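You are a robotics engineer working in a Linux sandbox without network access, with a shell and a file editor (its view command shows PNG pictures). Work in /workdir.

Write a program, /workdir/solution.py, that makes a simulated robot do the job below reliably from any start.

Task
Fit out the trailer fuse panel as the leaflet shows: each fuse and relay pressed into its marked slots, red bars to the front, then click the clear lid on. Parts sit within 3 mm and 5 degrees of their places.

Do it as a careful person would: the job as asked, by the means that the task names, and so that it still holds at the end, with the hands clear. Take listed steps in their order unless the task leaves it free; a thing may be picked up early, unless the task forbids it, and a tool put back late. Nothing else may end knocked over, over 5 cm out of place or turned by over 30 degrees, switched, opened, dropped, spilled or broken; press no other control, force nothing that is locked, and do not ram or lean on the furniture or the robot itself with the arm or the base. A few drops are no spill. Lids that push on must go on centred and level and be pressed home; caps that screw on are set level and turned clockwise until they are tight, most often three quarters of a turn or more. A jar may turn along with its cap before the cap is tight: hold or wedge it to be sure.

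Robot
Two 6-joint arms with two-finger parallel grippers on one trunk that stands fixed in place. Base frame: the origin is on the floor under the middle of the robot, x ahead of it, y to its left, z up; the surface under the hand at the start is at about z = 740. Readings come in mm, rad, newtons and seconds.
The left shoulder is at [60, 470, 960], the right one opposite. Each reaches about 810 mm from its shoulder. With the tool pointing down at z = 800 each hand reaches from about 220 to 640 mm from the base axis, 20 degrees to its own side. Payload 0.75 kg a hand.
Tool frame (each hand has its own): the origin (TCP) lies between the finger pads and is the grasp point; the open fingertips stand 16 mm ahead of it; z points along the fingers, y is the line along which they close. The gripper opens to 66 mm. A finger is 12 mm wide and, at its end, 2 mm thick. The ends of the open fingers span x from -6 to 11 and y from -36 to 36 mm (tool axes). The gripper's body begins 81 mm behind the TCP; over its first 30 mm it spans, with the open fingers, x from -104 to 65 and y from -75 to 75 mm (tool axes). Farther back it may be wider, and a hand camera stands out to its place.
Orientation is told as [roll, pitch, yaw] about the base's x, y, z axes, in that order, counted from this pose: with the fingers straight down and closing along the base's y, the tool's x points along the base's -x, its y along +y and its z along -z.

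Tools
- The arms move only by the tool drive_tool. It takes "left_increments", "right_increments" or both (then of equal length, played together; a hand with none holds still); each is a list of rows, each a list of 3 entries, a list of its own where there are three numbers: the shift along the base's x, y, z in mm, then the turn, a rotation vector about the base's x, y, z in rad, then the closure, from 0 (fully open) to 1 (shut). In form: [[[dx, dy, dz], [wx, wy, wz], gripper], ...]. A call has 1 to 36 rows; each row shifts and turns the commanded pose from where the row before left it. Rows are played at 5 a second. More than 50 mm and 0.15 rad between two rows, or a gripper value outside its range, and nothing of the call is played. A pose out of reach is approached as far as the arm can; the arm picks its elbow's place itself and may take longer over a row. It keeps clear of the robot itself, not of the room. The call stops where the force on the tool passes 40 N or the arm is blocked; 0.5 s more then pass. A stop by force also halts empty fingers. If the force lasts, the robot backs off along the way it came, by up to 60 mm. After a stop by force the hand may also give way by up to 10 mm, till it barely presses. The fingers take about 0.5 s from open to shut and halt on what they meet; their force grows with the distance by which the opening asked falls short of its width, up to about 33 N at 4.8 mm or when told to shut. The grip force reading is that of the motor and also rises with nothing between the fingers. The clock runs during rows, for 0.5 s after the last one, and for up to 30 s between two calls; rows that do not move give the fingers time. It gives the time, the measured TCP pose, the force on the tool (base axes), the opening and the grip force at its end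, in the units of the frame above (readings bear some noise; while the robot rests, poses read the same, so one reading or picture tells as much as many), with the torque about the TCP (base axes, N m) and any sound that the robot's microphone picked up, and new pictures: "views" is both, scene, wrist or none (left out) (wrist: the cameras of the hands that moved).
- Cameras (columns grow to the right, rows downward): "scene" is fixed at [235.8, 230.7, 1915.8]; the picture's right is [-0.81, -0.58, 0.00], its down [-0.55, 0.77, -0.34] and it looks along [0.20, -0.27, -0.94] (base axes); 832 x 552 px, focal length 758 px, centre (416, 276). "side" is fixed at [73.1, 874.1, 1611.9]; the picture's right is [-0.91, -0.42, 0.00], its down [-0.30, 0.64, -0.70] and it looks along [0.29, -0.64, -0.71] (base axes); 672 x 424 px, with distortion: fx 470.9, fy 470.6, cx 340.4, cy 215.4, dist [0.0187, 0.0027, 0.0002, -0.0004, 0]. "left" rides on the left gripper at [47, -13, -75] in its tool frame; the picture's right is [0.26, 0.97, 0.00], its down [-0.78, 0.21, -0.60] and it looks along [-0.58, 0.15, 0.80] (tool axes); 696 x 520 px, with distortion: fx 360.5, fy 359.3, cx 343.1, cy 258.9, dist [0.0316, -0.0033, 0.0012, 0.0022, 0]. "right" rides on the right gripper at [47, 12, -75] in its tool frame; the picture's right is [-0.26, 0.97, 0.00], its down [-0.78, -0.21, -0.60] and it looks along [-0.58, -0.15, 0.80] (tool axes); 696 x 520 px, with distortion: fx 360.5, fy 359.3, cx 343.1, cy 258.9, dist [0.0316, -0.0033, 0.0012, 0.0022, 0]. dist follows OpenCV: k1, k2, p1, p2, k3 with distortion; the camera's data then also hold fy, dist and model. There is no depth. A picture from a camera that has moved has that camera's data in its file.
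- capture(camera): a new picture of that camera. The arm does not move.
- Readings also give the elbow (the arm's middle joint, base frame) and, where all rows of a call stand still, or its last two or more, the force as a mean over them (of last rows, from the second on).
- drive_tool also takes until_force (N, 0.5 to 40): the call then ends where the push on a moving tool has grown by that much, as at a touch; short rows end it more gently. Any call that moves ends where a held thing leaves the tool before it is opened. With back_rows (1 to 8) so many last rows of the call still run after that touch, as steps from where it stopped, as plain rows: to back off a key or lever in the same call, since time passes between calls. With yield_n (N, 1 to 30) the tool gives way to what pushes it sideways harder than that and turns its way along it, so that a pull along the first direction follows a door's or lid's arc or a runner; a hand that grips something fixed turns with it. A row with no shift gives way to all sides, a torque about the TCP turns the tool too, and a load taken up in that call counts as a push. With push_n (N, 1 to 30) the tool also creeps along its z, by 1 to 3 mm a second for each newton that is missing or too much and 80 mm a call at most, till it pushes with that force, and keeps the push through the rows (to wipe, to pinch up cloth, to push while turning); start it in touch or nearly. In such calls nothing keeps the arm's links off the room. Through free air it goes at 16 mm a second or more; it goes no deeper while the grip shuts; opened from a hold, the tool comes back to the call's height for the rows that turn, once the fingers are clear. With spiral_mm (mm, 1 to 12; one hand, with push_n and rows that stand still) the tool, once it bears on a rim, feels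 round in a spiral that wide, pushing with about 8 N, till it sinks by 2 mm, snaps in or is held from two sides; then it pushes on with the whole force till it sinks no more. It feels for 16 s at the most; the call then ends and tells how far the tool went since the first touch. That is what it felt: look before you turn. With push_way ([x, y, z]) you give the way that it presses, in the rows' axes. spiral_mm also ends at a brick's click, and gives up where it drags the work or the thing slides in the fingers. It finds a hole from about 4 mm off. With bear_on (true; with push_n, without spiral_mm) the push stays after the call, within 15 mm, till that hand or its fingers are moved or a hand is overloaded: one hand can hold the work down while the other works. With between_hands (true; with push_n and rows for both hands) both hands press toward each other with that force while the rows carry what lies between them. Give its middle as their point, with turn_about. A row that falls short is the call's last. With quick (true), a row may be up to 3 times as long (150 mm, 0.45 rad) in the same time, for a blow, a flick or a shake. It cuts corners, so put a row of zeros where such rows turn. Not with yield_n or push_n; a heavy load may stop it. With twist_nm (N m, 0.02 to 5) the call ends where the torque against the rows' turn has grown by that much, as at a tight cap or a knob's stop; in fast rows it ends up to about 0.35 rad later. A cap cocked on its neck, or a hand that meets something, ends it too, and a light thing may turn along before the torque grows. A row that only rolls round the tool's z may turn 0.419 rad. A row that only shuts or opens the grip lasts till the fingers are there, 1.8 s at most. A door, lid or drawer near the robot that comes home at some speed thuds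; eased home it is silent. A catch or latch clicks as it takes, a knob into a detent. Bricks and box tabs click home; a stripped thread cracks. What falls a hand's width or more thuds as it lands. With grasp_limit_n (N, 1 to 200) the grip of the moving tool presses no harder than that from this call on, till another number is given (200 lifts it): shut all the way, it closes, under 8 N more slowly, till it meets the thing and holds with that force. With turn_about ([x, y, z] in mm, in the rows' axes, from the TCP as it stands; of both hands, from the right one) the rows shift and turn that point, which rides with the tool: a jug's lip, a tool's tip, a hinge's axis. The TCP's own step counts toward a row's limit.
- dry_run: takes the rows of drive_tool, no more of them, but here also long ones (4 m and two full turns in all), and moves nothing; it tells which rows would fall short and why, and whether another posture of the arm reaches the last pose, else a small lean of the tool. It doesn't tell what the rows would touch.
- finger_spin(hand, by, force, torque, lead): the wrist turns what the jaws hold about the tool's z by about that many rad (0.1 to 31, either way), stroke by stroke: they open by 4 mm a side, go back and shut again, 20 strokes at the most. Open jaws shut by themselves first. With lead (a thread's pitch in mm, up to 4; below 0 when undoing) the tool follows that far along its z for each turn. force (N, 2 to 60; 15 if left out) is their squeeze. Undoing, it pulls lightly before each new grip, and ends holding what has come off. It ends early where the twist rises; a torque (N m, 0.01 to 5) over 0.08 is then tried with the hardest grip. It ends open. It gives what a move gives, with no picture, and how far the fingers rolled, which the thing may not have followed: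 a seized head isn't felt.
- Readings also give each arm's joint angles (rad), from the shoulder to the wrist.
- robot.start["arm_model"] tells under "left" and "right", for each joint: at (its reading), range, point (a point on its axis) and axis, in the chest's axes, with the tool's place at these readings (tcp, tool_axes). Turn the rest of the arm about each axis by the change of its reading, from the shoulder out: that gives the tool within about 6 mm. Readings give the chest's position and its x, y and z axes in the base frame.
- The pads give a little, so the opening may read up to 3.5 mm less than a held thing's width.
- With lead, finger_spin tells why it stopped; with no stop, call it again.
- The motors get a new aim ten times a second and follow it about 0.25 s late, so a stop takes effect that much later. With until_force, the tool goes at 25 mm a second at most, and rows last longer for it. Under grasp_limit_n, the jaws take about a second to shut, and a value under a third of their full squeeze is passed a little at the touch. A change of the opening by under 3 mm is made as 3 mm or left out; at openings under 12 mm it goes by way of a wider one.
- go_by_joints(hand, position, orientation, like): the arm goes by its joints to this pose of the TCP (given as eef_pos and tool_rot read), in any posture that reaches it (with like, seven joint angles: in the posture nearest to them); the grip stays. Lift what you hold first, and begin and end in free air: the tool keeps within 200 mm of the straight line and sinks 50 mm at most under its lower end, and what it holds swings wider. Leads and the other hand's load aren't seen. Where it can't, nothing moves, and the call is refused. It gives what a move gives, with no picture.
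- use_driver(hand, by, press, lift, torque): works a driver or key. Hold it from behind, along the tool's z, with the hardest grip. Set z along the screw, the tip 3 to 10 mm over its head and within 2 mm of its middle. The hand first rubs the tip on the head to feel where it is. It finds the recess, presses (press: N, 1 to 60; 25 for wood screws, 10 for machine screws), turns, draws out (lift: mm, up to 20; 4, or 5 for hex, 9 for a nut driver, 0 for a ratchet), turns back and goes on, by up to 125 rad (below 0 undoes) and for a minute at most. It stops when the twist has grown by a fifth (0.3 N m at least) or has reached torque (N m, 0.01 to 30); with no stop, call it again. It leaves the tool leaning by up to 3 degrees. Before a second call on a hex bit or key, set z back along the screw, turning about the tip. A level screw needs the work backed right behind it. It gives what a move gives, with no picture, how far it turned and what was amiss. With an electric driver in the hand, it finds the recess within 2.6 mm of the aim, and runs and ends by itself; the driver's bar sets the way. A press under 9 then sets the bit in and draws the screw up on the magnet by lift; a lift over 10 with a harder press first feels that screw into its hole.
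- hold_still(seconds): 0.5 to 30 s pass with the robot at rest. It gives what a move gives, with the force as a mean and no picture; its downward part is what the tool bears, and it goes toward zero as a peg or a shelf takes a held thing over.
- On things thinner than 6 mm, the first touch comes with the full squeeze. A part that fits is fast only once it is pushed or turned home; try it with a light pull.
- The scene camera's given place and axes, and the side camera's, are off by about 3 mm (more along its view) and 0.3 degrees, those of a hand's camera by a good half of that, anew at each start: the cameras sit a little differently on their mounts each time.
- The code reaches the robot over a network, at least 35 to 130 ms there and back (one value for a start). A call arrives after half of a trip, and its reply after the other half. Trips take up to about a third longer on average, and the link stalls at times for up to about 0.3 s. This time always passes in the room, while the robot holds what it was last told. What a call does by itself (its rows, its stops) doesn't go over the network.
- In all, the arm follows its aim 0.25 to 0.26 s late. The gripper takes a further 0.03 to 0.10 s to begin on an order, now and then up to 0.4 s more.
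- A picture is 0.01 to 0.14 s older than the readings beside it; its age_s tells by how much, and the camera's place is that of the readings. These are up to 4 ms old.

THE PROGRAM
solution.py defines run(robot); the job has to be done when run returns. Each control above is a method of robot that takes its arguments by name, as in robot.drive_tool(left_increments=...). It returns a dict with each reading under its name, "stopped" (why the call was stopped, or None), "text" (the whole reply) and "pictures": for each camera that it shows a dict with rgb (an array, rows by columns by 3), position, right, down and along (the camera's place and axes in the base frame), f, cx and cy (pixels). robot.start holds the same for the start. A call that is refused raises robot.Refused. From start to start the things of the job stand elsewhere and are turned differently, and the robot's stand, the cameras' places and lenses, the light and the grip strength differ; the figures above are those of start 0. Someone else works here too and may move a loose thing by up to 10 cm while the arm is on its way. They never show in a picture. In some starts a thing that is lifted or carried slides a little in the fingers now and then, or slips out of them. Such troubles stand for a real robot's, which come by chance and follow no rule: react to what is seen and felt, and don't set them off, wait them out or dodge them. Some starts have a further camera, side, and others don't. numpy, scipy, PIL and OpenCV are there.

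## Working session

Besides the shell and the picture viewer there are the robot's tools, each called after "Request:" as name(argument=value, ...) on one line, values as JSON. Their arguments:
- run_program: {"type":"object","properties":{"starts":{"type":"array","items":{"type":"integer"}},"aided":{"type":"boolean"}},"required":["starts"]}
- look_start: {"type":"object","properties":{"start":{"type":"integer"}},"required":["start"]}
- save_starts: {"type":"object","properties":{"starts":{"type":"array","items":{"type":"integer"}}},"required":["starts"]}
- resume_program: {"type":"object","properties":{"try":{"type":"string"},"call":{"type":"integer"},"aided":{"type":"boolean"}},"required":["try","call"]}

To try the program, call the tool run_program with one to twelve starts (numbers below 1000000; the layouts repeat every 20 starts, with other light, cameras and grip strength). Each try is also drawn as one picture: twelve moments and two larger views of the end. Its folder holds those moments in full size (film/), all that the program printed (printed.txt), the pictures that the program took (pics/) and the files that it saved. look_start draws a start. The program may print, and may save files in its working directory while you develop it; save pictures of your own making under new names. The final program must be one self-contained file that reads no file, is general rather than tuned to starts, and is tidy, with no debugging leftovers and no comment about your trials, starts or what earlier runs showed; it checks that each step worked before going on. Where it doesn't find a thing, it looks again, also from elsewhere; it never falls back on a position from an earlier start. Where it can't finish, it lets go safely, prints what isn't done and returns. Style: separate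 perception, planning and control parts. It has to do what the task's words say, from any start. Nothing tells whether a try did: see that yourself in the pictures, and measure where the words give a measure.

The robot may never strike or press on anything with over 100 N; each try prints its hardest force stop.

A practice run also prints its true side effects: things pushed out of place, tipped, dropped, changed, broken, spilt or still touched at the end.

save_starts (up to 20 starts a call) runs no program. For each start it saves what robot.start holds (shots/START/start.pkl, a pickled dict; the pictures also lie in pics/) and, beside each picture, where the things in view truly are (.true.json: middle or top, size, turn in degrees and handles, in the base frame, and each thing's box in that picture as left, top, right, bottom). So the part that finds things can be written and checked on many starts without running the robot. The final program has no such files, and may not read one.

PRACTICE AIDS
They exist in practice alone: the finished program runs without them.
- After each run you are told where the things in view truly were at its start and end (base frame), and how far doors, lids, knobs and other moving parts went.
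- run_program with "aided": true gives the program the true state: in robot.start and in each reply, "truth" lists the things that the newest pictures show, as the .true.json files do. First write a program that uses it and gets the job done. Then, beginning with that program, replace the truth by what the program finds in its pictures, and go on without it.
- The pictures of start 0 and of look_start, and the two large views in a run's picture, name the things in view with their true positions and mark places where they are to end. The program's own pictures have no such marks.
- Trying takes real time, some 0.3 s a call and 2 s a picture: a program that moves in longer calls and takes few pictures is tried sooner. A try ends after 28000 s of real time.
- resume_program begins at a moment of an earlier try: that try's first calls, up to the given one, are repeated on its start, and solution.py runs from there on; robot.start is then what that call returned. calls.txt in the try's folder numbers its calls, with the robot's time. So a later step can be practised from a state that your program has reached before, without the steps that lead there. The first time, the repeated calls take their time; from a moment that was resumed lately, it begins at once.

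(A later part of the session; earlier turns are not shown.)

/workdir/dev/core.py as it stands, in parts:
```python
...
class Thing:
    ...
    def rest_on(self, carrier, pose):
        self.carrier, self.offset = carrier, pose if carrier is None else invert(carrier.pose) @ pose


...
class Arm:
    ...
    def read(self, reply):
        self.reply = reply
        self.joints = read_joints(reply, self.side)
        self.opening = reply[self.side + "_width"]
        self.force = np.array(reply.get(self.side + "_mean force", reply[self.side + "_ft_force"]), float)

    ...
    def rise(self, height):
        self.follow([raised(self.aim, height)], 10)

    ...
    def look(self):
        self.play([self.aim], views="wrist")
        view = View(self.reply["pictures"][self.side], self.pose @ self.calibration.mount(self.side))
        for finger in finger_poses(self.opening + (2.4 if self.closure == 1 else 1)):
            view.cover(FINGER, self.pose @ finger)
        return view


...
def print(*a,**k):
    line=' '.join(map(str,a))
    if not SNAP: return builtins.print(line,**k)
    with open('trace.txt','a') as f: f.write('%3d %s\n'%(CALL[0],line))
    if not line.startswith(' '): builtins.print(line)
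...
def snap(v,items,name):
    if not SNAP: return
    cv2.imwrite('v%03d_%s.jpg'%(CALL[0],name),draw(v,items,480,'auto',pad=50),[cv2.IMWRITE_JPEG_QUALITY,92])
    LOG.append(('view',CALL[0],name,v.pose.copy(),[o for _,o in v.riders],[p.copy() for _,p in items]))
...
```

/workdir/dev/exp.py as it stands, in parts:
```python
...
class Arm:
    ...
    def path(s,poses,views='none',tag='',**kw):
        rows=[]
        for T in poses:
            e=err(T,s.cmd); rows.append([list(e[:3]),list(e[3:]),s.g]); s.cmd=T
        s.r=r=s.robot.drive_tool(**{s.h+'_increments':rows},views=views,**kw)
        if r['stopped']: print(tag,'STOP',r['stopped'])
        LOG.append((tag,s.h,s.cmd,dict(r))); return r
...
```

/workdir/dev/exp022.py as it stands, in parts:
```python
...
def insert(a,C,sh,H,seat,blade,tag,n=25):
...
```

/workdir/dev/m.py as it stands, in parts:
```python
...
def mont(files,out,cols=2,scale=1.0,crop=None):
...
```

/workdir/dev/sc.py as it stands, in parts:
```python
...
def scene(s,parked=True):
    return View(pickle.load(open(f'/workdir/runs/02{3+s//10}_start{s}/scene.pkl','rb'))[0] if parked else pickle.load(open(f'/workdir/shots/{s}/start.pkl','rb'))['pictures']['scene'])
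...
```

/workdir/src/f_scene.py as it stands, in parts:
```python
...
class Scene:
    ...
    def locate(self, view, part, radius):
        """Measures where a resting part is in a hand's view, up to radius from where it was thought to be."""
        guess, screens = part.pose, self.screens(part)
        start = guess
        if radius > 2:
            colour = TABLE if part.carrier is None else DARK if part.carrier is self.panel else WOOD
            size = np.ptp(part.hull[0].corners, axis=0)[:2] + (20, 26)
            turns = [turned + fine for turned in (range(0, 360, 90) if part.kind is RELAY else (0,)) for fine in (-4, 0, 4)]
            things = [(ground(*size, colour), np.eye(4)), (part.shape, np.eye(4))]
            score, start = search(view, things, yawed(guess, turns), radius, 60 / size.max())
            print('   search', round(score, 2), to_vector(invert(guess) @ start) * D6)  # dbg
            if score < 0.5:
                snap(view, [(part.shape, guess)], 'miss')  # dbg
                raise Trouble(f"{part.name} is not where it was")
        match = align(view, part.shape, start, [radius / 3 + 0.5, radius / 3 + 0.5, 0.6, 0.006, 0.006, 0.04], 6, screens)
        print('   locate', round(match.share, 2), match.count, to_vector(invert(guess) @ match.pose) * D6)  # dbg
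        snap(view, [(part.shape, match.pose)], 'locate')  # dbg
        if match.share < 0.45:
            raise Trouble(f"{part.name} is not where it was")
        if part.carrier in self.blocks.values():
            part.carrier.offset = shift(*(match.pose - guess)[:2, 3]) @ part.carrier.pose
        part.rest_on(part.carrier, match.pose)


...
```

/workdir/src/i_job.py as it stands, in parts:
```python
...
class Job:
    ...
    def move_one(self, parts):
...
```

```bash
cd /workdir && cat src/g_planning.py src/h_arm.py
```

```text
# ======================================================================================================================
# Planning
# ======================================================================================================================
JOINT_RANGE = np.array([[-2.9, -1.7, 0.5, -2.8, 0.25, -2.88], [2.9, 1.15, 2.95, 2.8, 2.1, 2.88]])
JOINT_COMFORT = np.array([0.3, 0.16, 0.3, 1.9, 0.55, 0.3])  # margins within which a posture counts as strained
LEANS = (-40, -30, -20, -10, 0, 10, 20, 30, 35, 40, 45, 50, 55, 60)
WRIST_REACH, TRAVEL_LEVEL, STROKE_HEIGHT = 595.0, 900.0, 40.0
REST_POSES = {"left": hand_pose((250, 520, 1010), 0), "right": hand_pose((250, -520, 1010), 0)}


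def strain(side, pose):
    """How near the joints are to their limits; infinite for a pose that the arm can't work in."""
    joints = inverse(SHOULDERS[side], pose)
    margins = np.minimum(joints - JOINT_RANGE[0], JOINT_RANGE[1] - joints)
    return np.inf if margins.min() < 0 else float(np.sum(np.maximum(1 - margins / JOINT_COMFORT, 0) ** 2))


def within_reach(side, pose):
    wrist = pose[:3, 3] - HAND_LENGTH * pose[:3, 2] - SHOULDERS[side]
    return shift(*wrist * min(WRIST_REACH / length(wrist) - 1, 0)) @ pose


class Obstacles:
    """The table and the hulls of things, for telling how far a hand keeps from them."""

    def __init__(self, scene, without=None, seated=()):
        poses = {thing: scene.panel.pose @ thing.seat if thing in seated else thing.pose for thing in scene.things(without)}
        bodies = [(solid, pose) for thing, pose in poses.items() for solid in thing.hull]
        self.points = np.vstack([place(pose, solid.outline) for solid, pose in bodies])
        self.planes = np.array([solid.planes @ invert(pose) for solid, pose in bodies])

    def distance(self, points):
        return (self.planes[..., :3] @ points.T + self.planes[..., 3:]).max(axis=1).min()

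    def gap(self, bodies):
        """The least distance from (solid, pose) pairs."""
        corners = np.vstack([place(pose, solid.corners) for solid, pose in bodies])
        near = self.points[((self.points > corners.min(axis=0) - 60) & (self.points < corners.max(axis=0) + 60)).all(axis=1)]
        return min(corners[:, 2].min() - TABLE_HEIGHT, self.distance(corners),
                   *(solid.distance(place(invert(pose), near)).min(initial=60) for solid, pose in bodies))

    def body_gap(self, side, tool):
        return self.gap([(solid, tool) for solid in HAND_BODIES[side]])

    def finger_gap(self, tool, opening):
        return self.gap([(FINGER, tool @ finger) for finger in finger_poses(opening)])

    def opening(self, tool, width):
        """How far to open round something so as to keep as clear of it as of its neighbours."""
        def room(play):
            return min(play, self.finger_gap(tool, width + 2 * play) + 1.5)

        return width + 2 * max((2.5, 4, 6, 9), key=lambda play: room(play) + 0.01 * play)


def route(side, start, goal, obstacles):
    """Poses that lead up, across and down to a goal, clear of the obstacles. The wrist's joints turn evenly."""
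    shoulder = SHOULDERS[side]
    for level in max(TRAVEL_LEVEL, min(start[2, 3], goal[2, 3])) + np.arange(0, 201, 50):
        ends = [within_reach(side, raised(pose, max(level - pose[2, 3], 0))) for pose in (start, goal)]
        postures = np.linspace(*(inverse(shoulder, pose) for pose in ends), 9)
        across = [within_reach(side, frame(forward(shoulder, joints)[0][:3, :3], position))
                  for joints, position in zip(postures, np.linspace(*(pose[:3, 3] for pose in ends), 9))]
        if obstacles is None or min(obstacles.body_gap(side, pose) for pose in across) > 20:
            break
    return across + [goal]


def viewpoints(side, panel, obstacles, count):
    """Poses from which a hand's camera sees the panel, in postures as unlike one another as can be."""
    poses = []
    for yaw, lean in itertools.product(range(-120, 121, 20), (5, 20, 35, 50)):
        for distance in (90, 130, 170, 210, 250):
            target = place(panel, (-40 if side == "left" else 40, 0, 0))
            pose = hand_pose(target, yaw * DEG, lean * DEG) @ shift(0.2 * distance, 0, -distance)
            if strain(side, pose) < 0.8 and obstacles.body_gap(side, pose) > 40 and obstacles.finger_gap(pose, 66) > 50:
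                poses.append((distance, pose))
                break
    wrists = np.array([inverse(SHOULDERS[side], pose)[3:] * (1.5, 1.5, 1) for _, pose in poses])
    remoteness = np.array([distance / 120 for distance, _ in poses])
    chosen = [int(np.argmin(remoteness + np.linalg.norm(wrists - wrists.mean(axis=0), axis=1)))]
    while len(chosen) < count:
        novelty = np.linalg.norm(wrists[:, None] - wrists[chosen], axis=2).min(axis=1)
        chosen.append(int(np.argmax(np.minimum(novelty, 1.3) / remoteness)))
    return [poses[index][1] for index in sorted(chosen, key=lambda index: wrists[index, 2])]


@dataclass(eq=False)
class Grasp:
    side: str
    tool: np.ndarray  # in the part's frame
    width: float
    cost: float = 0.0


@dataclass(eq=False)
class Place:
    """Where a part can be put: its seat, or a stopover at which to take hold of it anew."""
    carrier: Thing
    offset: np.ndarray
    final: bool = False
    onward: float = np.inf  # cost of the rest of the way to the seat

    pose = Thing.pose


class Planner:
    """Finds the cheapest way to bring one part to its seat. The parts in seated are taken to be in theirs by then."""

    STOPOVER_COST = 3.0

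    def __init__(self, scene, part, seated=()):
        self.scene, self.part, self.seated = scene, part, seated
        self.obstacles = Obstacles(scene, part, seated)
        self.grasps = [Grasp(side, hand_pose((0, 0, part.kind.hold + higher), yaw * DEG, lean * DEG) @ shift(-3, 0, -8), width,
                             ((lean - 20) / 35) ** 2 + 0.15 * higher)
                       for side in SIDES for yaw, width in part.kind.widths.items() for lean in LEANS
                       for higher in ((0,) if part.kind is LID else (0, 4))]
        self.seats = [Place(scene.panel, part.seat @ turn(Z, yaw * DEG), True, yaw / 120) for yaw in part.kind.ways_round]
        self.here = Place(part.carrier, part.offset)
        self.costs = {}

    def cost(self, grasp, where):
        """Of holding the part at a place."""
        if (grasp, where) not in self.costs:
            tool = where.pose @ grasp.tool
            cost = strain(grasp.side, tool)
            if cost < np.inf:
                cost = max(cost, strain(grasp.side, raised(tool, 55)))
                margins = np.array([self.obstacles.body_gap(grasp.side, tool) - 7, self.obstacles.finger_gap(tool, grasp.width + 5)])
                cost += np.inf if margins.min() < 0 else 2 * np.sum(np.maximum(1 - margins / (20, 4), 0) ** 2)
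            self.costs[grasp, where] = cost
        return self.costs[grasp, where]

    def best_place(self, grasp, places):
        choices = [(self.cost(grasp, where) + where.onward, where) for where in places if where.onward < np.inf]
        return min(choices, key=lambda choice: choice[0])

    def best_grasp(self, start, places):
        best = (np.inf, None)
        for grasp in self.grasps:
            cost = grasp.cost + self.cost(grasp, start)
            if cost < best[0]:
                best = min(best, (cost + self.best_place(grasp, places)[0], grasp), key=lambda choice: choice[0])
        return best

    @cached_property
    def stopovers(self):
        """A fuse stands loosely in another's slots; anything else stands on the table."""
        scene, part = self.scene, self.part
        if part.kind is FUSE:
            spare = [other for other in scene.parts if other.kind is FUSE and not (other is part or other.fast or other in self.seated)]
            places = [Place(scene.panel, pose) for other in spare for pose in yawed(other.seat, FUSE.ways_round)]
        else:
            places = [Place(None, pose) for spot in self.free_spots() for pose in yawed(raised(spot, part.kind.blades), range(0, 360, 45))]
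        for goals in (self.seats, self.seats + places):
            for where in places:
                where.onward = self.STOPOVER_COST + self.best_grasp(where, goals)[0]
        return places

    def free_spots(self):
        """Spots of bare table with room for the part, as near as can be to both shoulders."""
        room = length(self.part.hull[0].corners[0, :2]) + 20
        spots = [spot for spot in self.scene.bare_spots(room) if self.obstacles.distance(np.r_[spot, TABLE_HEIGHT + 1][None]) > room]
        chosen = []
        for spot in sorted(spots, key=lambda spot: max(length(spot - shoulder[:2]) for shoulder in SHOULDERS.values())):
            if len(chosen) < 5 and all(length(spot - other) > 70 for other in chosen):
                chosen.append(spot)
        return [shift(*spot, TABLE_HEIGHT) for spot in chosen]

    def choose_grasp(self):
        """The grasp to begin with, or None if there is no way."""
        cost, grasp = self.best_grasp(self.here, self.seats)
        if cost > self.STOPOVER_COST + 1:
            cost, grasp = self.best_grasp(self.here, self.seats + self.stopovers)
        return grasp

    def choose_place(self, grasp):
        """Where to put the part that is held so, or None if nowhere will do."""
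        cost, where = self.best_place(grasp, self.seats)
        if cost > self.STOPOVER_COST + 1:
            cost, where = self.best_place(grasp, self.seats + self.stopovers)
        return where if cost < np.inf else None


def next_part(scene, parts):
    """Which of the parts of one step to fit next: the first of the first order that leaves a way for each of them."""
    @cache
    def has_way(part, seated):
        return Planner(scene, part, seated).choose_grasp() is not None

    for order in itertools.permutations(parts):
        if all(has_way(part, frozenset(order[:index])) for index, part in enumerate(order)):
            return order[0]
    return next((part for part in parts if has_way(part, frozenset())), parts[0])


# ======================================================================================================================
# Control: one arm
# ======================================================================================================================
class Arm:
    """Keeps track of the commanded pose (the aim), which the soft joints follow only roughly."""

    STIFFNESS = np.array([250, 258, 250, 80, 83, 30]) * 1000.0  # of the joints, in N mm per rad
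    STOPS = np.array([[-3.04, -1.8, 0.3, -3.04, 0.05, -3.04], [3.04, 1.217, 3.09, 3.04, 2.19, 3.04]])

    def __init__(self, robot, side, calibration):
        self.robot, self.side, self.calibration = robot, side, calibration
        self.shoulder = SHOULDERS[side]
        self.read(robot.start)
        self.aim = read_pose(robot.start, side)
        self.closure = 0.0
        self.clicked = False

    def read(self, reply):
        self.reply = reply
        self.joints = read_joints(reply, self.side)
        self.opening = reply[self.side + "_width"]
        self.force = np.array(reply.get(self.side + "_mean force", reply[self.side + "_ft_force"]), float)

    @property
    def pose(self):
        return self.calibration.tool(self.side, self.joints)

    def play(self, aims, views="none"):
        """Drives through aims, one a row."""
        for first in range(0, len(aims), 36):
            rows = []
            for aim in aims[first:first + 36]:
                aim = forward(self.shoulder, np.clip(inverse(self.shoulder, aim), *self.STOPS))[0]
                step = difference(aim, self.aim)
                rows.append([step[:3].tolist(), step[3:].tolist(), self.closure])
                self.aim = aim
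            self.read(self.robot.drive_tool(**{self.side + "_increments": rows}, views=views))
            heard = " ".join(line for line in self.reply["text"].splitlines() if line.startswith("heard"))
            self.clicked |= "snap" in heard or "click" in heard
            if self.reply["stopped"] or "out of reach" in self.reply["text"]:
                self.aim = read_pose(self.reply, self.side)
                raise Trouble(f"the {self.side} arm was stopped: {self.reply['stopped'] or 'out of reach'}")

    def follow(self, aims, pace=25.0, rest=0):
        """Goes straight from aim to aim, at pace mm a row at most."""
        rows = [self.aim]
        for aim in aims:
            start, step = rows[-1], difference(aim, rows[-1])
            count = int(max(length(step[:3]) / pace, length(step[3:]) / 0.12)) + 1
            rows += [advance(start, step * k / count) for k in range(1, count + 1)]
        self.play(rows[1:] + rows[-1:] * rest)

    def aim_for(self, pose):
        return forward(self.shoulder, self.calibration.joints_for(self.side, pose))[0]

    def travel(self, pose, obstacles):
        self.follow(route(self.side, self.aim, self.aim_for(pose), obstacles), 35)

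    def rise(self, height):
        self.follow([raised(self.aim, height)], 10)

    def stroke(self, aim):
        """Rises and comes down on an aim, always alike, so that the joints' friction leaves the tool off it always alike."""
        top = raised(aim, STROKE_HEIGHT)
        sideways = np.array([-np.sin(self.joints[0]), np.cos(self.joints[0]), 0])
        self.follow([raised(self.aim, max(top[2, 3] - self.aim[2, 3], 0)), shift(*10 * sideways) @ top, top]
                    + [raised(aim, STROKE_HEIGHT * share) for share in (0.6, 0.3, 0.1, 0)], rest=1)

    def pressing(self, aim, force, point):
        """The aim at which a tool that bears on something at a point pushes straight down harder by force."""
        wrench = -force * np.r_[Z, np.cross(point - self.pose[:3, 3], Z)]
        yielding = wrench @ forward(self.shoulder, self.joints)[1] / self.STIFFNESS
        return forward(self.shoulder, inverse(self.shoulder, aim) + yielding)[0]

    def grip(self, opening):
        self.closure = float(np.clip(1 - opening / 66, 0, 1))
        self.play([self.aim] * 4)

    def holds(self, width):
        return self.closure == 1 and -3.5 < self.opening - width < 1.5

    def look(self):
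        self.play([self.aim], views="wrist")
        view = View(self.reply["pictures"][self.side], self.pose @ self.calibration.mount(self.side))
        for finger in finger_poses(self.opening + (2.4 if self.closure == 1 else 1)):
            view.cover(FINGER, self.pose @ finger)
        return view
```

```bash
cd /workdir && cat src/i_job.py dev/hooks.py dev/build.py dev/dbg.py dev/m.py dev/sc.py; ls runs | tail -5; ls runs/026_start7
```

```text
# ======================================================================================================================
# Control: the job
# ======================================================================================================================
class Handling:
    """Takes one part with one hand and puts it in one place."""

    def __init__(self, scene, arm, planner, grasp):
        self.scene, self.arm, self.planner, self.grasp = scene, arm, planner, grasp
        self.part, self.obstacles = planner.part, planner.obstacles

    def pick(self):
        arm, part, tool = self.arm, self.part, self.grasp.tool
        goal = part.pose @ tool
        arm.grip(self.obstacles.opening(goal, self.grasp.width))
        hover = shift(*-22 * goal[:2, 2], 36) @ goal
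        arm.travel(raised(hover, STROKE_HEIGHT), self.obstacles)
        aim = arm.aim_for(hover)
        for gain in (1, 0.6):
            arm.stroke(aim)
            aim = advance(aim, gain * difference(hover, arm.pose))
        self.scene.locate(arm.look(), part, 14)
        if length(difference(part.pose @ tool, goal)[3:]) > 0.3:
            raise Trouble(f"{part.name} is turned otherwise than it seemed")
        aim = advance(aim, difference(part.pose @ tool, hover))
        for _ in range(6):
            arm.stroke(aim)
            if length((part.pose @ tool - arm.pose)[:3, 3]) < 2:
                self.scene.locate(arm.look(), part, 1.5)
            error = difference(part.pose @ tool, arm.pose)
            print('   reach', error * D6, arm.force)  # dbg
            if length(error[:3]) < 2:
                break
            aim = advance(aim, 0.7 * error)
        else:
            raise Trouble(f"the fingers don't get round {part.name}")
        arm.grip(0)
        print('   shut', arm.opening, arm.force)  # dbg
        if not arm.holds(self.grasp.width):
            raise Trouble(f"the fingers missed {part.name}")
        in_plane = difference(invert(arm.pose) @ part.pose, invert(tool)) * (1, 0, 1, 0, 1, 0)
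        part.carrier, part.offset = arm, advance(invert(tool), in_plane)
        arm.rise(45)
        measure_hold(arm.look(), part, 1.5)

    def put(self):
        arm, part = self.arm, self.part
        where = self.planner.choose_place(Grasp(arm.side, invert(part.offset), self.grasp.width))
        if where is None:
            raise Trouble(f"{part.name} can't be put anywhere as it is held")
        print('   place', where.final, to_vector(where.offset) * D6)  # dbg
        if where.carrier is None:
            self.set_down(where)
        else:
            self.enter(where, self.take_aim(where, [part.kind.travel + height for height in part.kind.hovers]))
            self.push_home(where)
        self.let_go(where)

    def miss(self, where, height):
        """Shift and turn that would bring the part's lowest point to a height above its place."""
        tip = shift(z=-self.part.kind.blades)
        return difference(raised(where.pose @ tip, height), self.part.pose @ tip)

    def corrected(self, aim, miss):
        tip = self.part.offset @ shift(z=-self.part.kind.blades)
        return advance(aim @ tip, miss) @ invert(tip)

    def check_view(self, where):
        """Measures the part in the hand and the panel in one picture, which ties one to the other."""
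        view = self.arm.look()
        measure_hold(view, self.part, 1)
        if where.carrier is not None:
            before = self.scene.panel.pose  # dbg
            match = self.scene.calibration.observe(self.arm.side, self.arm.joints, view, self.scene.screens())
            print('   panel', match and (round(match.share, 2), match.count, to_vector(invert(before) @ match.pose) * D6))  # dbg
            snap(view, [(PANEL, self.scene.panel.pose)], 'panel')  # dbg

    def take_aim(self, where, heights):
        """Hovers over a place at falling heights. Gives the aim that would put the part there."""
        arm = self.arm
        goal = where.pose @ invert(self.part.offset)
        arm.travel(raised(goal, heights[0] + STROKE_HEIGHT), self.obstacles)
        aim, gain = arm.aim_for(goal), 1.0
        for height in heights:
            arm.stroke(raised(aim, height))
            self.check_view(where)
            print('   hover', self.miss(where, height) * D6)  # dbg
            aim, gain = self.corrected(aim, gain * self.miss(where, height)), 0.7
        return aim

    def enter(self, where, aim):
        """Comes down lightly again and again, each time aiming better, until the part has gone in a little way."""
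        arm, travel = self.arm, self.part.kind.travel
        aim = raised(aim, travel - 3.5)
        near_misses = 0
        for attempt in range(30):
            arm.stroke(aim)
            miss = self.miss(where, travel)
            print('   peck', miss * D6, arm.force)  # dbg
            if 0.7 < miss[2] < 2:
                arm.follow([raised(arm.aim, -4)], 2, rest=1)
                print('   sink', self.miss(where, travel) * D6, arm.force)  # dbg
            if self.miss(where, travel)[2] >= 2:
                self.check_view(where)
                if self.miss(where, travel)[2] > 1.5:
                    return
            elif attempt % 3 == 2:
                self.check_view(where)
            miss = self.miss(where, travel)
            near_misses += length(miss[:2]) < 0.7
            spiral = 0.4 * np.sqrt(max(near_misses - 2, 0)) * np.array([np.cos(2.4 * near_misses), np.sin(2.4 * near_misses)])
            aim = self.corrected(aim, np.r_[0.5 * (miss[:2] + spiral), miss[2] - 2 if miss[2] < -0.6 else 0, 0.3 * miss[3:]])
        raise Trouble(f"{self.part.name} doesn't go in")

    def push_home(self, where):
        """Pushes harder step by step until the part clicks; at a stopover, lightly until it stands."""
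        arm, start = self.arm, self.arm.pose
        aim, arm.clicked = arm.aim, False

        def unloaded():
            return raised(aim, arm.pose[2, 3] - start[2, 3])

        for force in (1, 3, 6, 10, 14, 18, 21, 24, 27, 30) if where.final else (1, 2, 3, 4, 5, 6):
            arm.follow([arm.pressing(raised(unloaded(), -3), force, self.part.pose[:3, 3])], 3, rest=2)
            print('   push', force, self.miss(where, 0) * D6, arm.force)  # dbg
            if arm.clicked or not where.final and self.miss(where, 0)[2] > -1:
                break
        arm.follow([unloaded()], 6, rest=2)
        print('   eased', self.miss(where, 0) * D6, arm.force)  # dbg
        if where.final and not arm.clicked:
            raise Trouble(f"{self.part.name} doesn't click home")

    def set_down(self, where):
        aim = self.take_aim(where, (20, 12))
        self.arm.stroke(raised(aim, 3))
        for _ in range(6):
            height = self.part.pose[2, 3]
            self.arm.follow([raised(self.arm.aim, -2.5)], 2, rest=1)
            print('   lower', self.miss(where, 0) * D6, self.arm.force)  # dbg
            if height - self.part.pose[2, 3] < 0.5 and self.miss(where, 0)[2] > -1.5:
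                break

    def let_go(self, where):
        """Opens, rises, and checks that the part has stayed where it was put."""
        arm, part = self.arm, self.part
        arm.grip(self.obstacles.opening(arm.pose, self.grasp.width))
        part.rest_on(where.carrier, part.pose)
        arm.rise(35)
        view = arm.look()
        if where.carrier is not None:
            self.scene.calibration.observe(arm.side, arm.joints, view, self.scene.screens())
        self.scene.locate(view, part, 2)
        error = difference(part.pose, where.pose)
        print('   left at', error * D6)  # dbg
        if where.final:
            if length(error[:3]) > 2.5 or length(error[3:]) > 4 * DEG:
                raise Trouble(f"{part.name} doesn't sit in its place")
            part.offset, part.fast = where.offset, True


class Job:
    PATIENCE = 12

    def __init__(self, robot):
        self.robot = robot
        self.scene = Scene(Calibration(robot.start))
        self.arms = {side: Arm(robot, side, self.scene.calibration) for side in SIDES}
        self.handling = None

    def rest(self, arms):
        for arm in arms:
            if length((arm.aim - REST_POSES[arm.side])[:3, 3]) > 40:
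                arm.travel(REST_POSES[arm.side], Obstacles(self.scene) if self.scene.overview else None)

    def survey(self):
        self.rest(self.arms.values())
        self.scene.survey(self.robot.capture(camera="scene")["pictures"]["scene"])

    def calibrate(self, arm):
        obstacles = Obstacles(self.scene)
        for pose in viewpoints(arm.side, self.scene.panel.pose, obstacles, 4):
            arm.travel(pose, obstacles)
            view = arm.look()
            before = self.scene.panel.pose  # dbg
            match = self.scene.calibration.observe(arm.side, arm.joints, view, self.scene.screens())
            print('   survey', arm.side, match and (round(match.share, 2), match.count, to_vector(invert(before) @ match.pose) * D6))  # dbg
            snap(view, [(PANEL, self.scene.panel.pose)], 'survey')  # dbg
        self.rest([arm])

    def move_one(self, parts):
        self.survey()
        part = next_part(self.scene, sorted(parts, key=lambda part: part.carrier in self.scene.blocks.values()))
        planner = Planner(self.scene, part)
        grasp = planner.choose_grasp()
        if grasp is None:
            raise Trouble(f"no hand can bring {part.name} to its place")
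        print('  ==', part.name, grasp.side, to_vector(grasp.tool @ POINTING_DOWN) * D6)  # dbg
        self.handling = Handling(self.scene, self.arms[grasp.side], planner, grasp)
        self.handling.pick()
        self.handling.put()

    def work(self):
        self.survey()
        for arm in self.arms.values():
            self.calibrate(arm)
        for kind in (RELAY, FUSE, LID):
            while parts := [part for part in self.scene.parts if part.kind is kind and not part.fast]:
                self.move_one(parts)
        self.rest(self.arms.values())


def run(robot):
    job = Job(robot)
    try:
        job.work()
    except Trouble as trouble:
        print(f"Stopped, since {trouble}.")
    undone = [part.name for part in job.scene.parts if not part.fast]
    print("Not fitted: " + ", ".join(undone) + "." if undone else "All relays, fuses and the lid are fitted.")

import pickle, builtins, time, traceback
np.set_printoptions(suppress=True,linewidth=200,precision=1)
D6=np.array([1,1,1,1/DEG,1/DEG,1/DEG])
SNAP=False; LOG=[]; OUT=[]; CALL=[0]
def print(*a,**k):
    line=' '.join(map(str,a))
    if not SNAP: return builtins.print(line,**k)
    with open('trace.txt','a') as f: f.write('%3d %s\n'%(CALL[0],line))
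    if not line.startswith(' '): builtins.print(line)
def draw(v,items,s=2.,crop=None,gam=.7,text='',pad=25):
    im=((v.rgb[:,:,::-1]/255.)**gam*255); im[v.free==0]*=np.array([1,.8,.8]); im=im.astype(np.uint8); pts=[]
    for shape,pose in items:
        e=edge_evidence(v,shape,pose,2,())
        if e is None: continue
        _,pos,w,px=e; good=((np.abs(pos)<.9)&(w>.12)).any(1); pts.append((px,good))
    if crop=='auto' and pts:
        P=np.vstack([p for p,_ in pts]); c=(P.min(0)+P.max(0))/2; r=max(np.ptp(P,axis=0))/2+pad; o=c-r; s=s/(2*r); size=(int(round(2*r*s)),)*2
    else:
        if crop=='auto': s=s/im.shape[1]
        o=np.zeros(2); size=(int(im.shape[1]*s),int(im.shape[0]*s))
    im=cv2.warpAffine(im,np.array([[s,0,-o[0]*s],[0,s,-o[1]*s]]),size,flags=cv2.INTER_CUBIC)
    for px,good in pts:
        for p,g in zip(px,good): cv2.circle(im,tuple(np.round((p-o)*s*16).astype(int).tolist()),int(16*max(.7,min(1.6,s*.5))),(0,255,0) if g else (255,0,255),-1,cv2.LINE_AA,4)
    cv2.putText(im,text,(4,16),0,.55,(0,0,0),3); cv2.putText(im,text,(4,16),0,.55,(0,255,255),1)
    return im
def snap(v,items,name):
    if not SNAP: return
    cv2.imwrite('v%03d_%s.jpg'%(CALL[0],name),draw(v,items,480,'auto',pad=50),[cv2.IMWRITE_JPEG_QUALITY,92])
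    LOG.append(('view',CALL[0],name,v.pose.copy(),[o for _,o in v.riders],[p.copy() for _,p in items]))
class Rec:
    def __init__(s,robot): s.r=robot; s.start=robot.start; s.Refused=robot.Refused
    def __getattr__(s,name):
        def call(**kw):
            r=getattr(s.r,name)(**kw); CALL[0]+=1; LOG.append((name,CALL[0],kw,{k:v for k,v in r.items() if k!='pictures'}))
            extra=[l[:150] for l in r['text'].split('\n') if any(w in l.lower() for w in ('sound','click','thud','heard','slip','short','stopp'))]
            if r.get('stopped') or extra: print('   !!',name,r.get('stopped'),extra)
            return r
        return call
if 'run' in globals():
    _run=run
    def run(robot):
        t0=time.process_time()
        try: _run(Rec(robot))
        finally:
            pickle.dump(LOG,open('log.pkl','wb')); print('   cpu %.0f s'%(time.process_time()-t0))
"""build.py -> dev/core.py ; build.py dev -> also solution.py with hooks ; build.py final -> tidy solution.py"""
import glob,sys
src=''.join(open(f).read() for f in sorted(glob.glob('/workdir/src/*.py'))).rstrip()+'\n'
hooks=open('/workdir/dev/hooks.py').read()
open('/workdir/dev/core.py','w').write(src+hooks)
if 'dev' in sys.argv: open('/workdir/solution.py','w').write(src+hooks+'\nSNAP=True\n'+''.join(open(f).read() for f in sys.argv[2:]))
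if 'final' in sys.argv: open('/workdir/solution.py','w').write(''.join(l for l in src.splitlines(True) if not l.rstrip().endswith('# dbg')))
import sys; sys.path.insert(0,'/workdir/dev')
import json, pickle, glob, os, time
import cv2, numpy as np
import core
from core import *
from m import mont
def load(base):
    d=json.load(open(base+'.json')); d['rgb']=cv2.imread(base+'.png')[:,:,::-1].copy(); return d
def show(ims,cols,f='a'): mont(ims,f'/workdir/view/{f}.png',cols)
import sys, cv2, numpy as np, os
def mont(files,out,cols=2,scale=1.0,crop=None):
    ims=[]
    for f in files:
        im=cv2.imread(f) if isinstance(f,str) else f.copy()
        if crop: im=im[crop[1]:crop[3],crop[0]:crop[2]]
        if scale!=1: im=cv2.resize(im,None,fx=scale,fy=scale,interpolation=cv2.INTER_CUBIC if scale>1 else cv2.INTER_AREA)
        im=im.copy()
        if isinstance(f,str): cv2.putText(im,os.path.basename(f)[:-4],(5,18),0,.6,(255,0,255),2)
        ims.append(im)
    H=max(i.shape[0] for i in ims); W=max(i.shape[1] for i in ims)
    ims=[cv2.copyMakeBorder(i,0,H-i.shape[0],0,W-i.shape[1],cv2.BORDER_CONSTANT) for i in ims]
    while len(ims)%cols: ims.append(np.zeros_like(ims[0]))
    cv2.imwrite(out,np.vstack([np.hstack(ims[i:i+cols]) for i in range(0,len(ims),cols)]))
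if __name__=='__main__':
    d,cols,scale=sys.argv[1],int(sys.argv[2]),float(sys.argv[3])
    crop=[int(v) for v in os.environ['CROP'].split(',')] if 'CROP' in os.environ else None
    mont([f'{d}/{n}.png' for n in sys.argv[4:]],os.environ.get('OUT','/workdir/view/a.png'),cols,scale,crop)
from dbg import *
def truths(s):
    T={}
    L=[json.load(open(f))['things'] for f in glob.glob(f'/workdir/shots/{s}/pics/*.true.json')]
    L+=[x for x in pickle.load(open(f'/workdir/runs/02{3+s//10}_start{s}/scene.pkl','rb'))[1:] if x]
    for l in L:
        for t in l: T[(t['name'],tuple(t['centre']))]=t
    return list(T.values())
def scene(s,parked=True):
    return View(pickle.load(open(f'/workdir/runs/02{3+s//10}_start{s}/scene.pkl','rb'))[0] if parked else pickle.load(open(f'/workdir/shots/{s}/start.pkl','rb'))['pictures']['scene'])
def tp(t,z=740): return shift(*t['centre'][:2],z)@turn(Z,t['yaw']*DEG)
def lscene(s):
    S=pickle.load(open(f'/workdir/dev/scenes/{s}.pkl','rb'))
    for p,k in zip(S.parts,[RELAY]*3+[FUSE]*4+[LID]): p.kind=k
    S.blocks=dict(zip((RELAY,FUSE),S.blocks.values())); return S
_l=lscene
def lscene(s):
    S=_l(s); S.overview=scene(s); return S
024_start17
024_start18
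024_start19
025_start3
026_start7
calls.txt
film
film.png
log.pkl
pics
printed.txt
solution.py
trace.txt
v005_survey.jpg
v007_survey.jpg
v009_survey.jpg
v011_survey.jpg
v014_survey.jpg
v016_survey.jpg
v018_survey.jpg
v020_survey.jpg
v027_locate.jpg
v029_locate.jpg
v032_hold.jpg
v035_hold.jpg
v035_panel.jpg
v037_hold.jpg
v037_panel.jpg
v040_hold.jpg
v040_panel.jpg
v050_locate.jpg
v057_locate.jpg
v059_locate.jpg
v062_hold.jpg
v065_hold.jpg
v065_panel.jpg
v067_hold.jpg
v067_panel.jpg
v069_hold.jpg
v069_panel.jpg
v080_locate.jpg
v087_locate.jpg
v089_locate.jpg
v092_hold.jpg
v095_hold.jpg
v095_panel.jpg
v097_hold.jpg
v097_panel.jpg
v100_hold.jpg
v100_panel.jpg
v109_locate.jpg
```

```bash
cd /workdir && cat runs/026_start7/trace.txt | cut -c1-170; python3 - <<'E'
import sys; sys.path.insert(0,'dev')
from m import mont
mont([f'runs/026_start7/v{n}.jpg' for n in ('050_locate','080_locate','109_locate','100_hold','100_panel','089_locate')],'view/a.png',3)
E
```

```text
  5    survey left (0.99, 340, array([-1.6,  1.4, -2.1, -2.3, -1.2,  2.4]))
  7    survey left (0.99, 365, array([ 0.2, -0.7,  0.3, -0.1, -0.2,  0.1]))
  9    survey left (0.98, 488, array([ 0. , -0.4,  0.3, -0.2, -0. , -0. ]))
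 11    survey left (0.93, 459, array([ 0.3, -0.1,  0. , -0.3, -0. , -0.1]))
 14    survey right (0.8, 399, array([ 1.6,  2.5,  3. , -1.2,  1. , -1.8]))
 16    survey right (0.88, 321, array([ 0.8, -1. , -0.6, -0.3, -0.2,  0.1]))
 18    survey right (0.93, 379, array([-0.5,  0.4,  0.2, -0. ,  0.1, -0.1]))
 20    survey right (0.83, 290, array([-0.3, -0.1, -0.2,  0. ,  0. ,  0. ]))
 22    follow the relay block 0.83 0.83 [0.8 2.6 0.  0.  0.  0. ]
 22    follow the fuse block 0.83 0.83 [0.5 3.1 0.  0.  0.  0. ]
 22   == the TAIL relay right [  0.    0.1  23.5  15.7 -15.7  89. ]
 27    search 0.85 [-1.1  3.9  0.   0.   0.   0. ]
 27    locate 0.76 164 [-0.2  3.9 -0.4  0.  -0.  -0. ]
 29    locate 0.81 177 [ 0.3  0.2 -0.  -0.2  0.2  0. ]
 29    reach [ 0.5  0.5  1.2  0.5 -0.4 -0.1] [-0.1  0.3  1.5]
 30    shut 26.6 [0.2 0.7 1.4]
 32    hold 0.76 174 [-0.1  0.7 -0.1 -0.1  0.5  0. ]
 32    place True [52. 24.  0.  0.  0.  0.]
 35    hold 0.78 180 [-0.  -0.1  0.   0.1  0.  -0. ]
 35    panel (0.98, 161, array([-0.7,  0.4,  0.2,  0. ,  0.1,  0. ]))
 35    hover [ 2.7  1.3 -1.7 -0.1  0.5 -0.6]
 37    hold 0.77 177 [ 0.2 -0.1  0.5  0.   0.1  0.1]
 37    panel (0.97, 138, array([-0.1,  0. ,  0. ,  0. ,  0. , -0. ]))
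 37    hover [ 0.2  0.1 -0.8  0.   0.2 -0.2]
 38    peck [-0.2  0.2  1.7 -0.2 -0.1  0.1] [0.4 0.2 2.1]
 39    sink [-0.2  0.1  3.1 -0.3 -0.1  0.2] [-1.8 -0.9  5.1]
 40    hold 0.78 179 [ 0.  -0.1 -0.  -0.2 -0.   0. ]
 40    panel (0.95, 104, array([ 0.2, -0.1, -0. ,  0. , -0. , -0. ]))
 41    push 1 [-0.5 -0.1 -6.5 -0.3 -0.2  0.1] [-3.6 -2.1  9.7]
 42    push 3 [-0.5  0.  -5.2 -0.3 -0.2  0.1] [-3.3 -2.1 11.3]
 43    push 6 [-0.4 -0.2 -4.5 -0.2 -0.1  0.1] [-4.2 -2.3 15.4]
 44    push 10 [-0.3 -0.  -3.9 -0.1  0.2  0.1] [-3.1 -2.4 18.6]
 45    push 14 [-0.4  0.  -3.5 -0.1  0.1  0.1] [-3.2 -2.3 21.7]
 46    !! drive_tool None ['heard: snap']
 46    push 18 [-0.3  0.2  0.3 -0.1  0.1 -0.1] [-1.2 -0.7 22.5]
 47    eased [-0.4 -0.1  0.2 -0.   0.  -0. ] [-3.  -2.5  8.4]
 50    locate 0.79 170 [ 0.2  0.8  1.5 -0.1  0.1 -0.2]
 50    left at [ 0.6 -0.3 -0.8  0.   0.2 -0.2]
 52    follow the relay block 0.82 0.82 [-2.5  0.8  0.   0.   0.   0. ]
 52    follow the fuse block 0.84 0.84 [0. 0. 0. 0. 0. 1.]
 52   == the STOP relay right [ -0.1   0.   23.5  31.3  -0.  177.3]
 57    search 0.93 [ 1.5 -2.6  0.   0.   0.   0. ]
 57    locate 0.79 169 [ 0.8 -1.8 -1.2 -0.   0.1  0.1]
 59    locate 0.88 183 [-0.   0.   0.4 -0.1 -0.2  0.3]
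 59    reach [ 0.4 -0.3 -0.2 -0.5  0.   0.1] [0.3 0.6 1.7]
 60    shut 26.4 [-1.4 -0.5  3.9]
 62    hold 0.85 194 [ 0.2  0.1  0.1 -0.1 -0.3 -0. ]
 62    place True [ 0. 24.  0.  0.  0.  0.]
 65    hold 0.83 189 [ 0.   0.  -0.1 -0.   0.   0.1]
 65    panel (0.81, 125, array([-0.3,  0.1,  0.1, -0. ,  0. , -0.1]))
 65    hover [ 2.7  1.5 -2.  -0.2 -1.2 -0.5]
 67    hold 0.8 185 [ 0.1 -0.   0.1 -0.  -0.   0. ]
 67    panel (0.77, 112, array([-0.1,  0.1, -0. , -0. ,  0. , -0. ]))
 67    hover [ 0.4 -0.4 -0.3  0.  -0.1  0. ]
 68    peck [-0.1 -0.5  2.6 -0.2 -0.  -0.1] [-0.6 -0.4  4. ]
 69    hold 0.79 182 [ 0.1 -0.1  0.2 -0.1  0.1  0.1]
 69    panel (0.82, 83, array([-0.1, -0. , -0.1, -0. ,  0. , -0. ]))
 70    push 1 [-0.4 -0.5 -7.4 -0.5  0.1 -0.2] [-0.5 -0.8  6.7]
 71    push 3 [-0.3 -0.3 -6.7 -0.6  0.  -0.1] [ 0.1 -0.1  8.1]
 72    push 6 [-0.2 -0.3 -5.3 -0.6  0.  -0.1] [ 0.4 -0.3 10.2]
 73    push 10 [-0.2 -0.3 -4.3 -0.8 -0.  -0.2] [-1.1 -0.9 15.6]
 74    push 14 [-0.1 -0.2 -3.9 -0.7  0.1 -0.2] [-1.6 -1.7 18.6]
 75    push 18 [-0.2 -0.3 -3.5 -0.7  0.1 -0.3] [-1.6 -0.7 21.2]
 76    !! drive_tool None ['heard: snap']
 76    push 21 [-0.2 -0.1  0.2 -0.7  0.1 -0.2] [ 3.5  4.4 21.3]
 77    eased [-0.1 -0.3  0.3 -0.7  0.  -0.2] [0.3 1.5 2.4]
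 80    locate 0.7 161 [-0.8  1.3  0.7 -0.   0.2  0.2]
 80    left at [-0.1  0.  -0.1  0.6  0.3  0.5]
 82    follow the relay block 0.74 0.74 [0. 0. 0. 0. 0. 0.]
 82    follow the fuse block 0.84 0.84 [0. 0. 0. 0. 0. 0.]
 82   == the TURN relay right [ -0.   -1.4  23.4  23.5 -23.5  87.8]
 87    search 0.92 [-3.5 -1.2  0.   0.   0.   0. ]
 87    locate 0.89 189 [-3.  -1.  -0.4 -0.1  0.   0.3]
 89    locate 0.89 200 [-0.3 -0.2 -0.1 -0.4 -0.   0. ]
 89    reach [ 1.  -0.6 -0.  -0.6 -0.1 -0.2] [0.2 0.2 2.1]
 90    shut 26.4 [0.2 0.4 2.3]
 92    hold 0.89 204 [-0.1 -0.4  0.  -0.   0.2 -0.2]
 92    place True [-52.  24.   0.   0.   0.   0.]
 95    hold 0.85 193 [ 0.  -0.1 -0.2  0.1  0.  -0.1]
 95    panel (0.92, 103, array([-0. ,  0.6,  0.3,  0. , -0.1,  0.1]))
 95    hover [ 3.2  1.1 -1.1  0.1  0.3 -0.9]
 97    hold 0.8 182 [ 0.  -0.2  0.5  0.1 -0.  -0. ]
 97    panel (1.0, 102, array([ 0. , -0.1,  0.1,  0. ,  0. ,  0. ]))
 97    hover [ 0.3 -0.3 -0.5  0.   0.2  0.1]
 98    peck [-0.3  0.1  1.9 -0.   0.2  0.1] [-0.6  1.   3.5]
 99    sink [-0.5 -0.3  3.3 -0.1  0.4  0.1] [-1.6 -0.5  5.5]
100    hold 0.78 177 [-0.  0. -0. -0.  0. -0.]
100    panel (0.9, 86, array([-0. ,  0.4, -0.1, -0.1, -0. ,  0.1]))
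101    push 1 [-0.2 -0.3 -6.5 -0.   0.4  0.1] [-4.8 -5.2  8.9]
102    push 3 [ 0.  -0.4 -5.1 -0.1  0.4  0.3] [-4.6 -6.6 11.2]
103    push 6 [-0.2 -0.2 -4.4 -0.1  0.4  0.2] [-4.8 -6.  15. ]
104    push 10 [-0.4 -0.3 -3.7 -0.1  0.4  0.1] [-4.6 -5.8 19.4]
105    !! drive_tool None ['heard: snap']
105    push 14 [-0.4 -0.1  0.4  0.   0.4 -0. ] [-2.9 -3.  19.8]
106    eased [-0.3 -0.1  0.5  0.1  0.3  0.2] [-2.2 -2.4  8.1]
109    locate 0.36 79 [ 0.4 -1.1 -0.4  0.1  0.  -0.1]
109 Stopped, since the TURN relay is not where it was.
109 Not fitted: the TURN relay, the 50 A fuse, the 40 A fuse, the 30 A fuse, the 20 A fuse, the lid.
109    cpu 32 s
```

View /workdir/view/a.png

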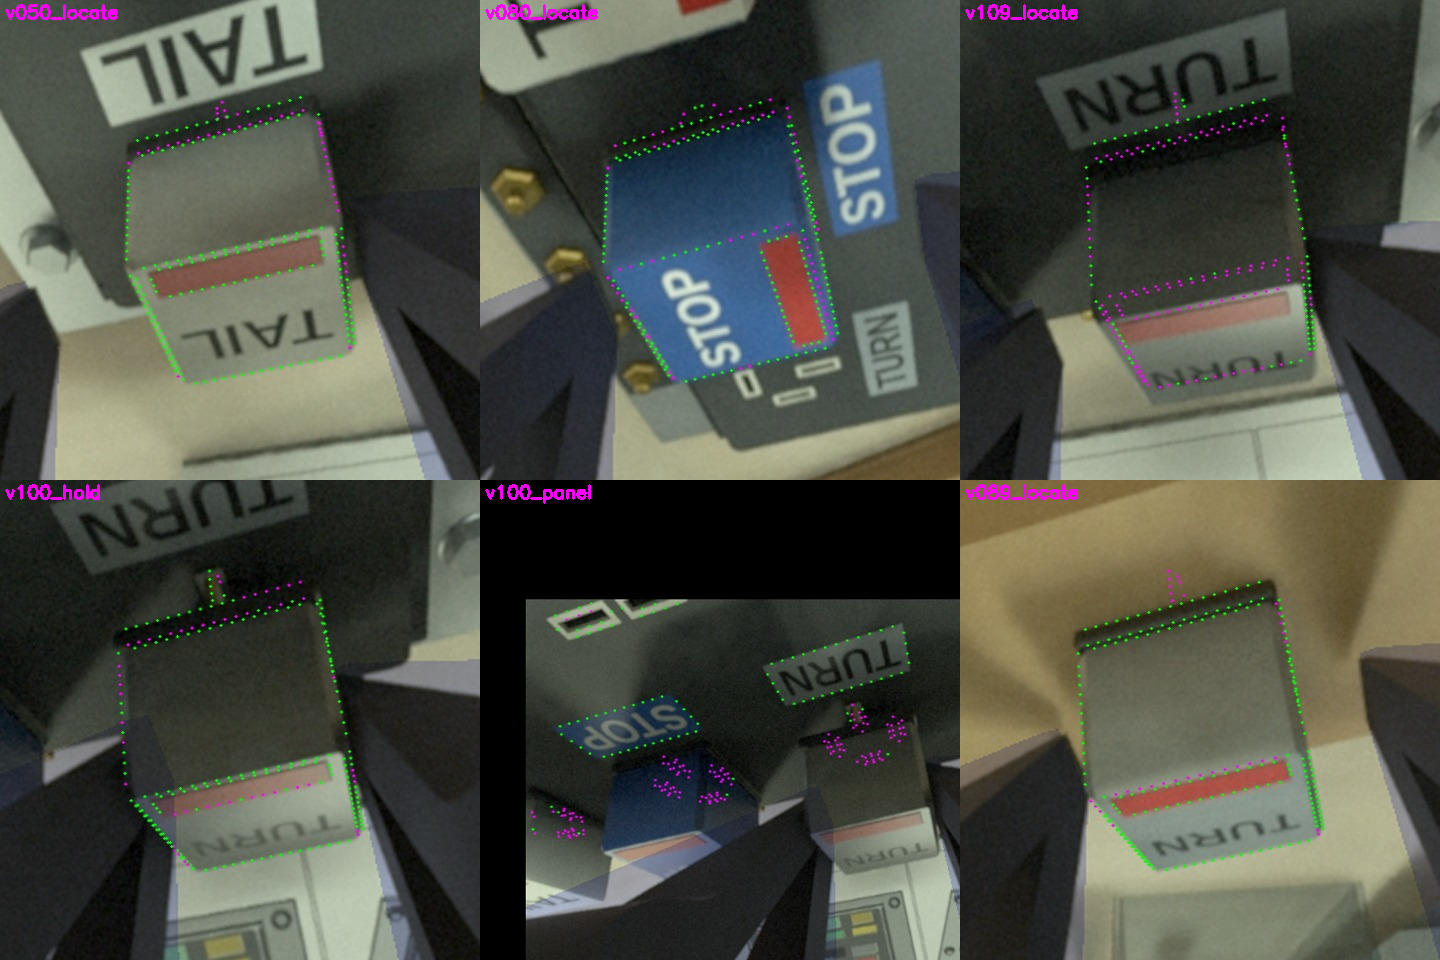

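```bash
cd /workdir && python3 - <<'E'
import re
p='src/i_job.py'; s=open(p).read()
s=s.replace("""        part.rest_on(where.carrier, part.pose)
        arm.rise(35)""","""        part.rest_on(where.carrier, part.pose if where.carrier is None else where.pose)
        arm.rise(35)""")
s=s.replace("""            while parts := [part for part in self.scene.parts if part.kind is kind and not part.fast]:
                self.move_one(parts)
""","""            while parts := [part for part in self.scene.parts if part.kind is kind and not part.fast]:
                try:
                    self.move_one(parts)
                except Trouble as trouble:
                    print(f"Trying again, since {trouble}.")
                    self.PATIENCE -= 4
                    if self.PATIENCE < 0 or self.handling.part.carrier is self.handling.arm:
                        for arm in self.arms.values():  # dbg
                            snap(arm.look(), [], 'trouble')  # dbg
                        self.robot.capture(camera="scene")  # dbg
                        raise
                    self.handling.arm.rise(40)
""")
open(p,'w').write(s)
p='src/f_scene.py'; s=open(p).read()
s=s.replace("[radius / 3 + 0.5, radius / 3 + 0.5, 0.6, 0.006, 0.006, 0.04], 6, screens)","[radius / 3 + 0.5, radius / 3 + 0.5, 0.8, 0.006, 0.006, 0.04], 9, screens)")
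open(p,'w').write(s)
E
python3 dev/build.py dev
```

```text
(no output)
```

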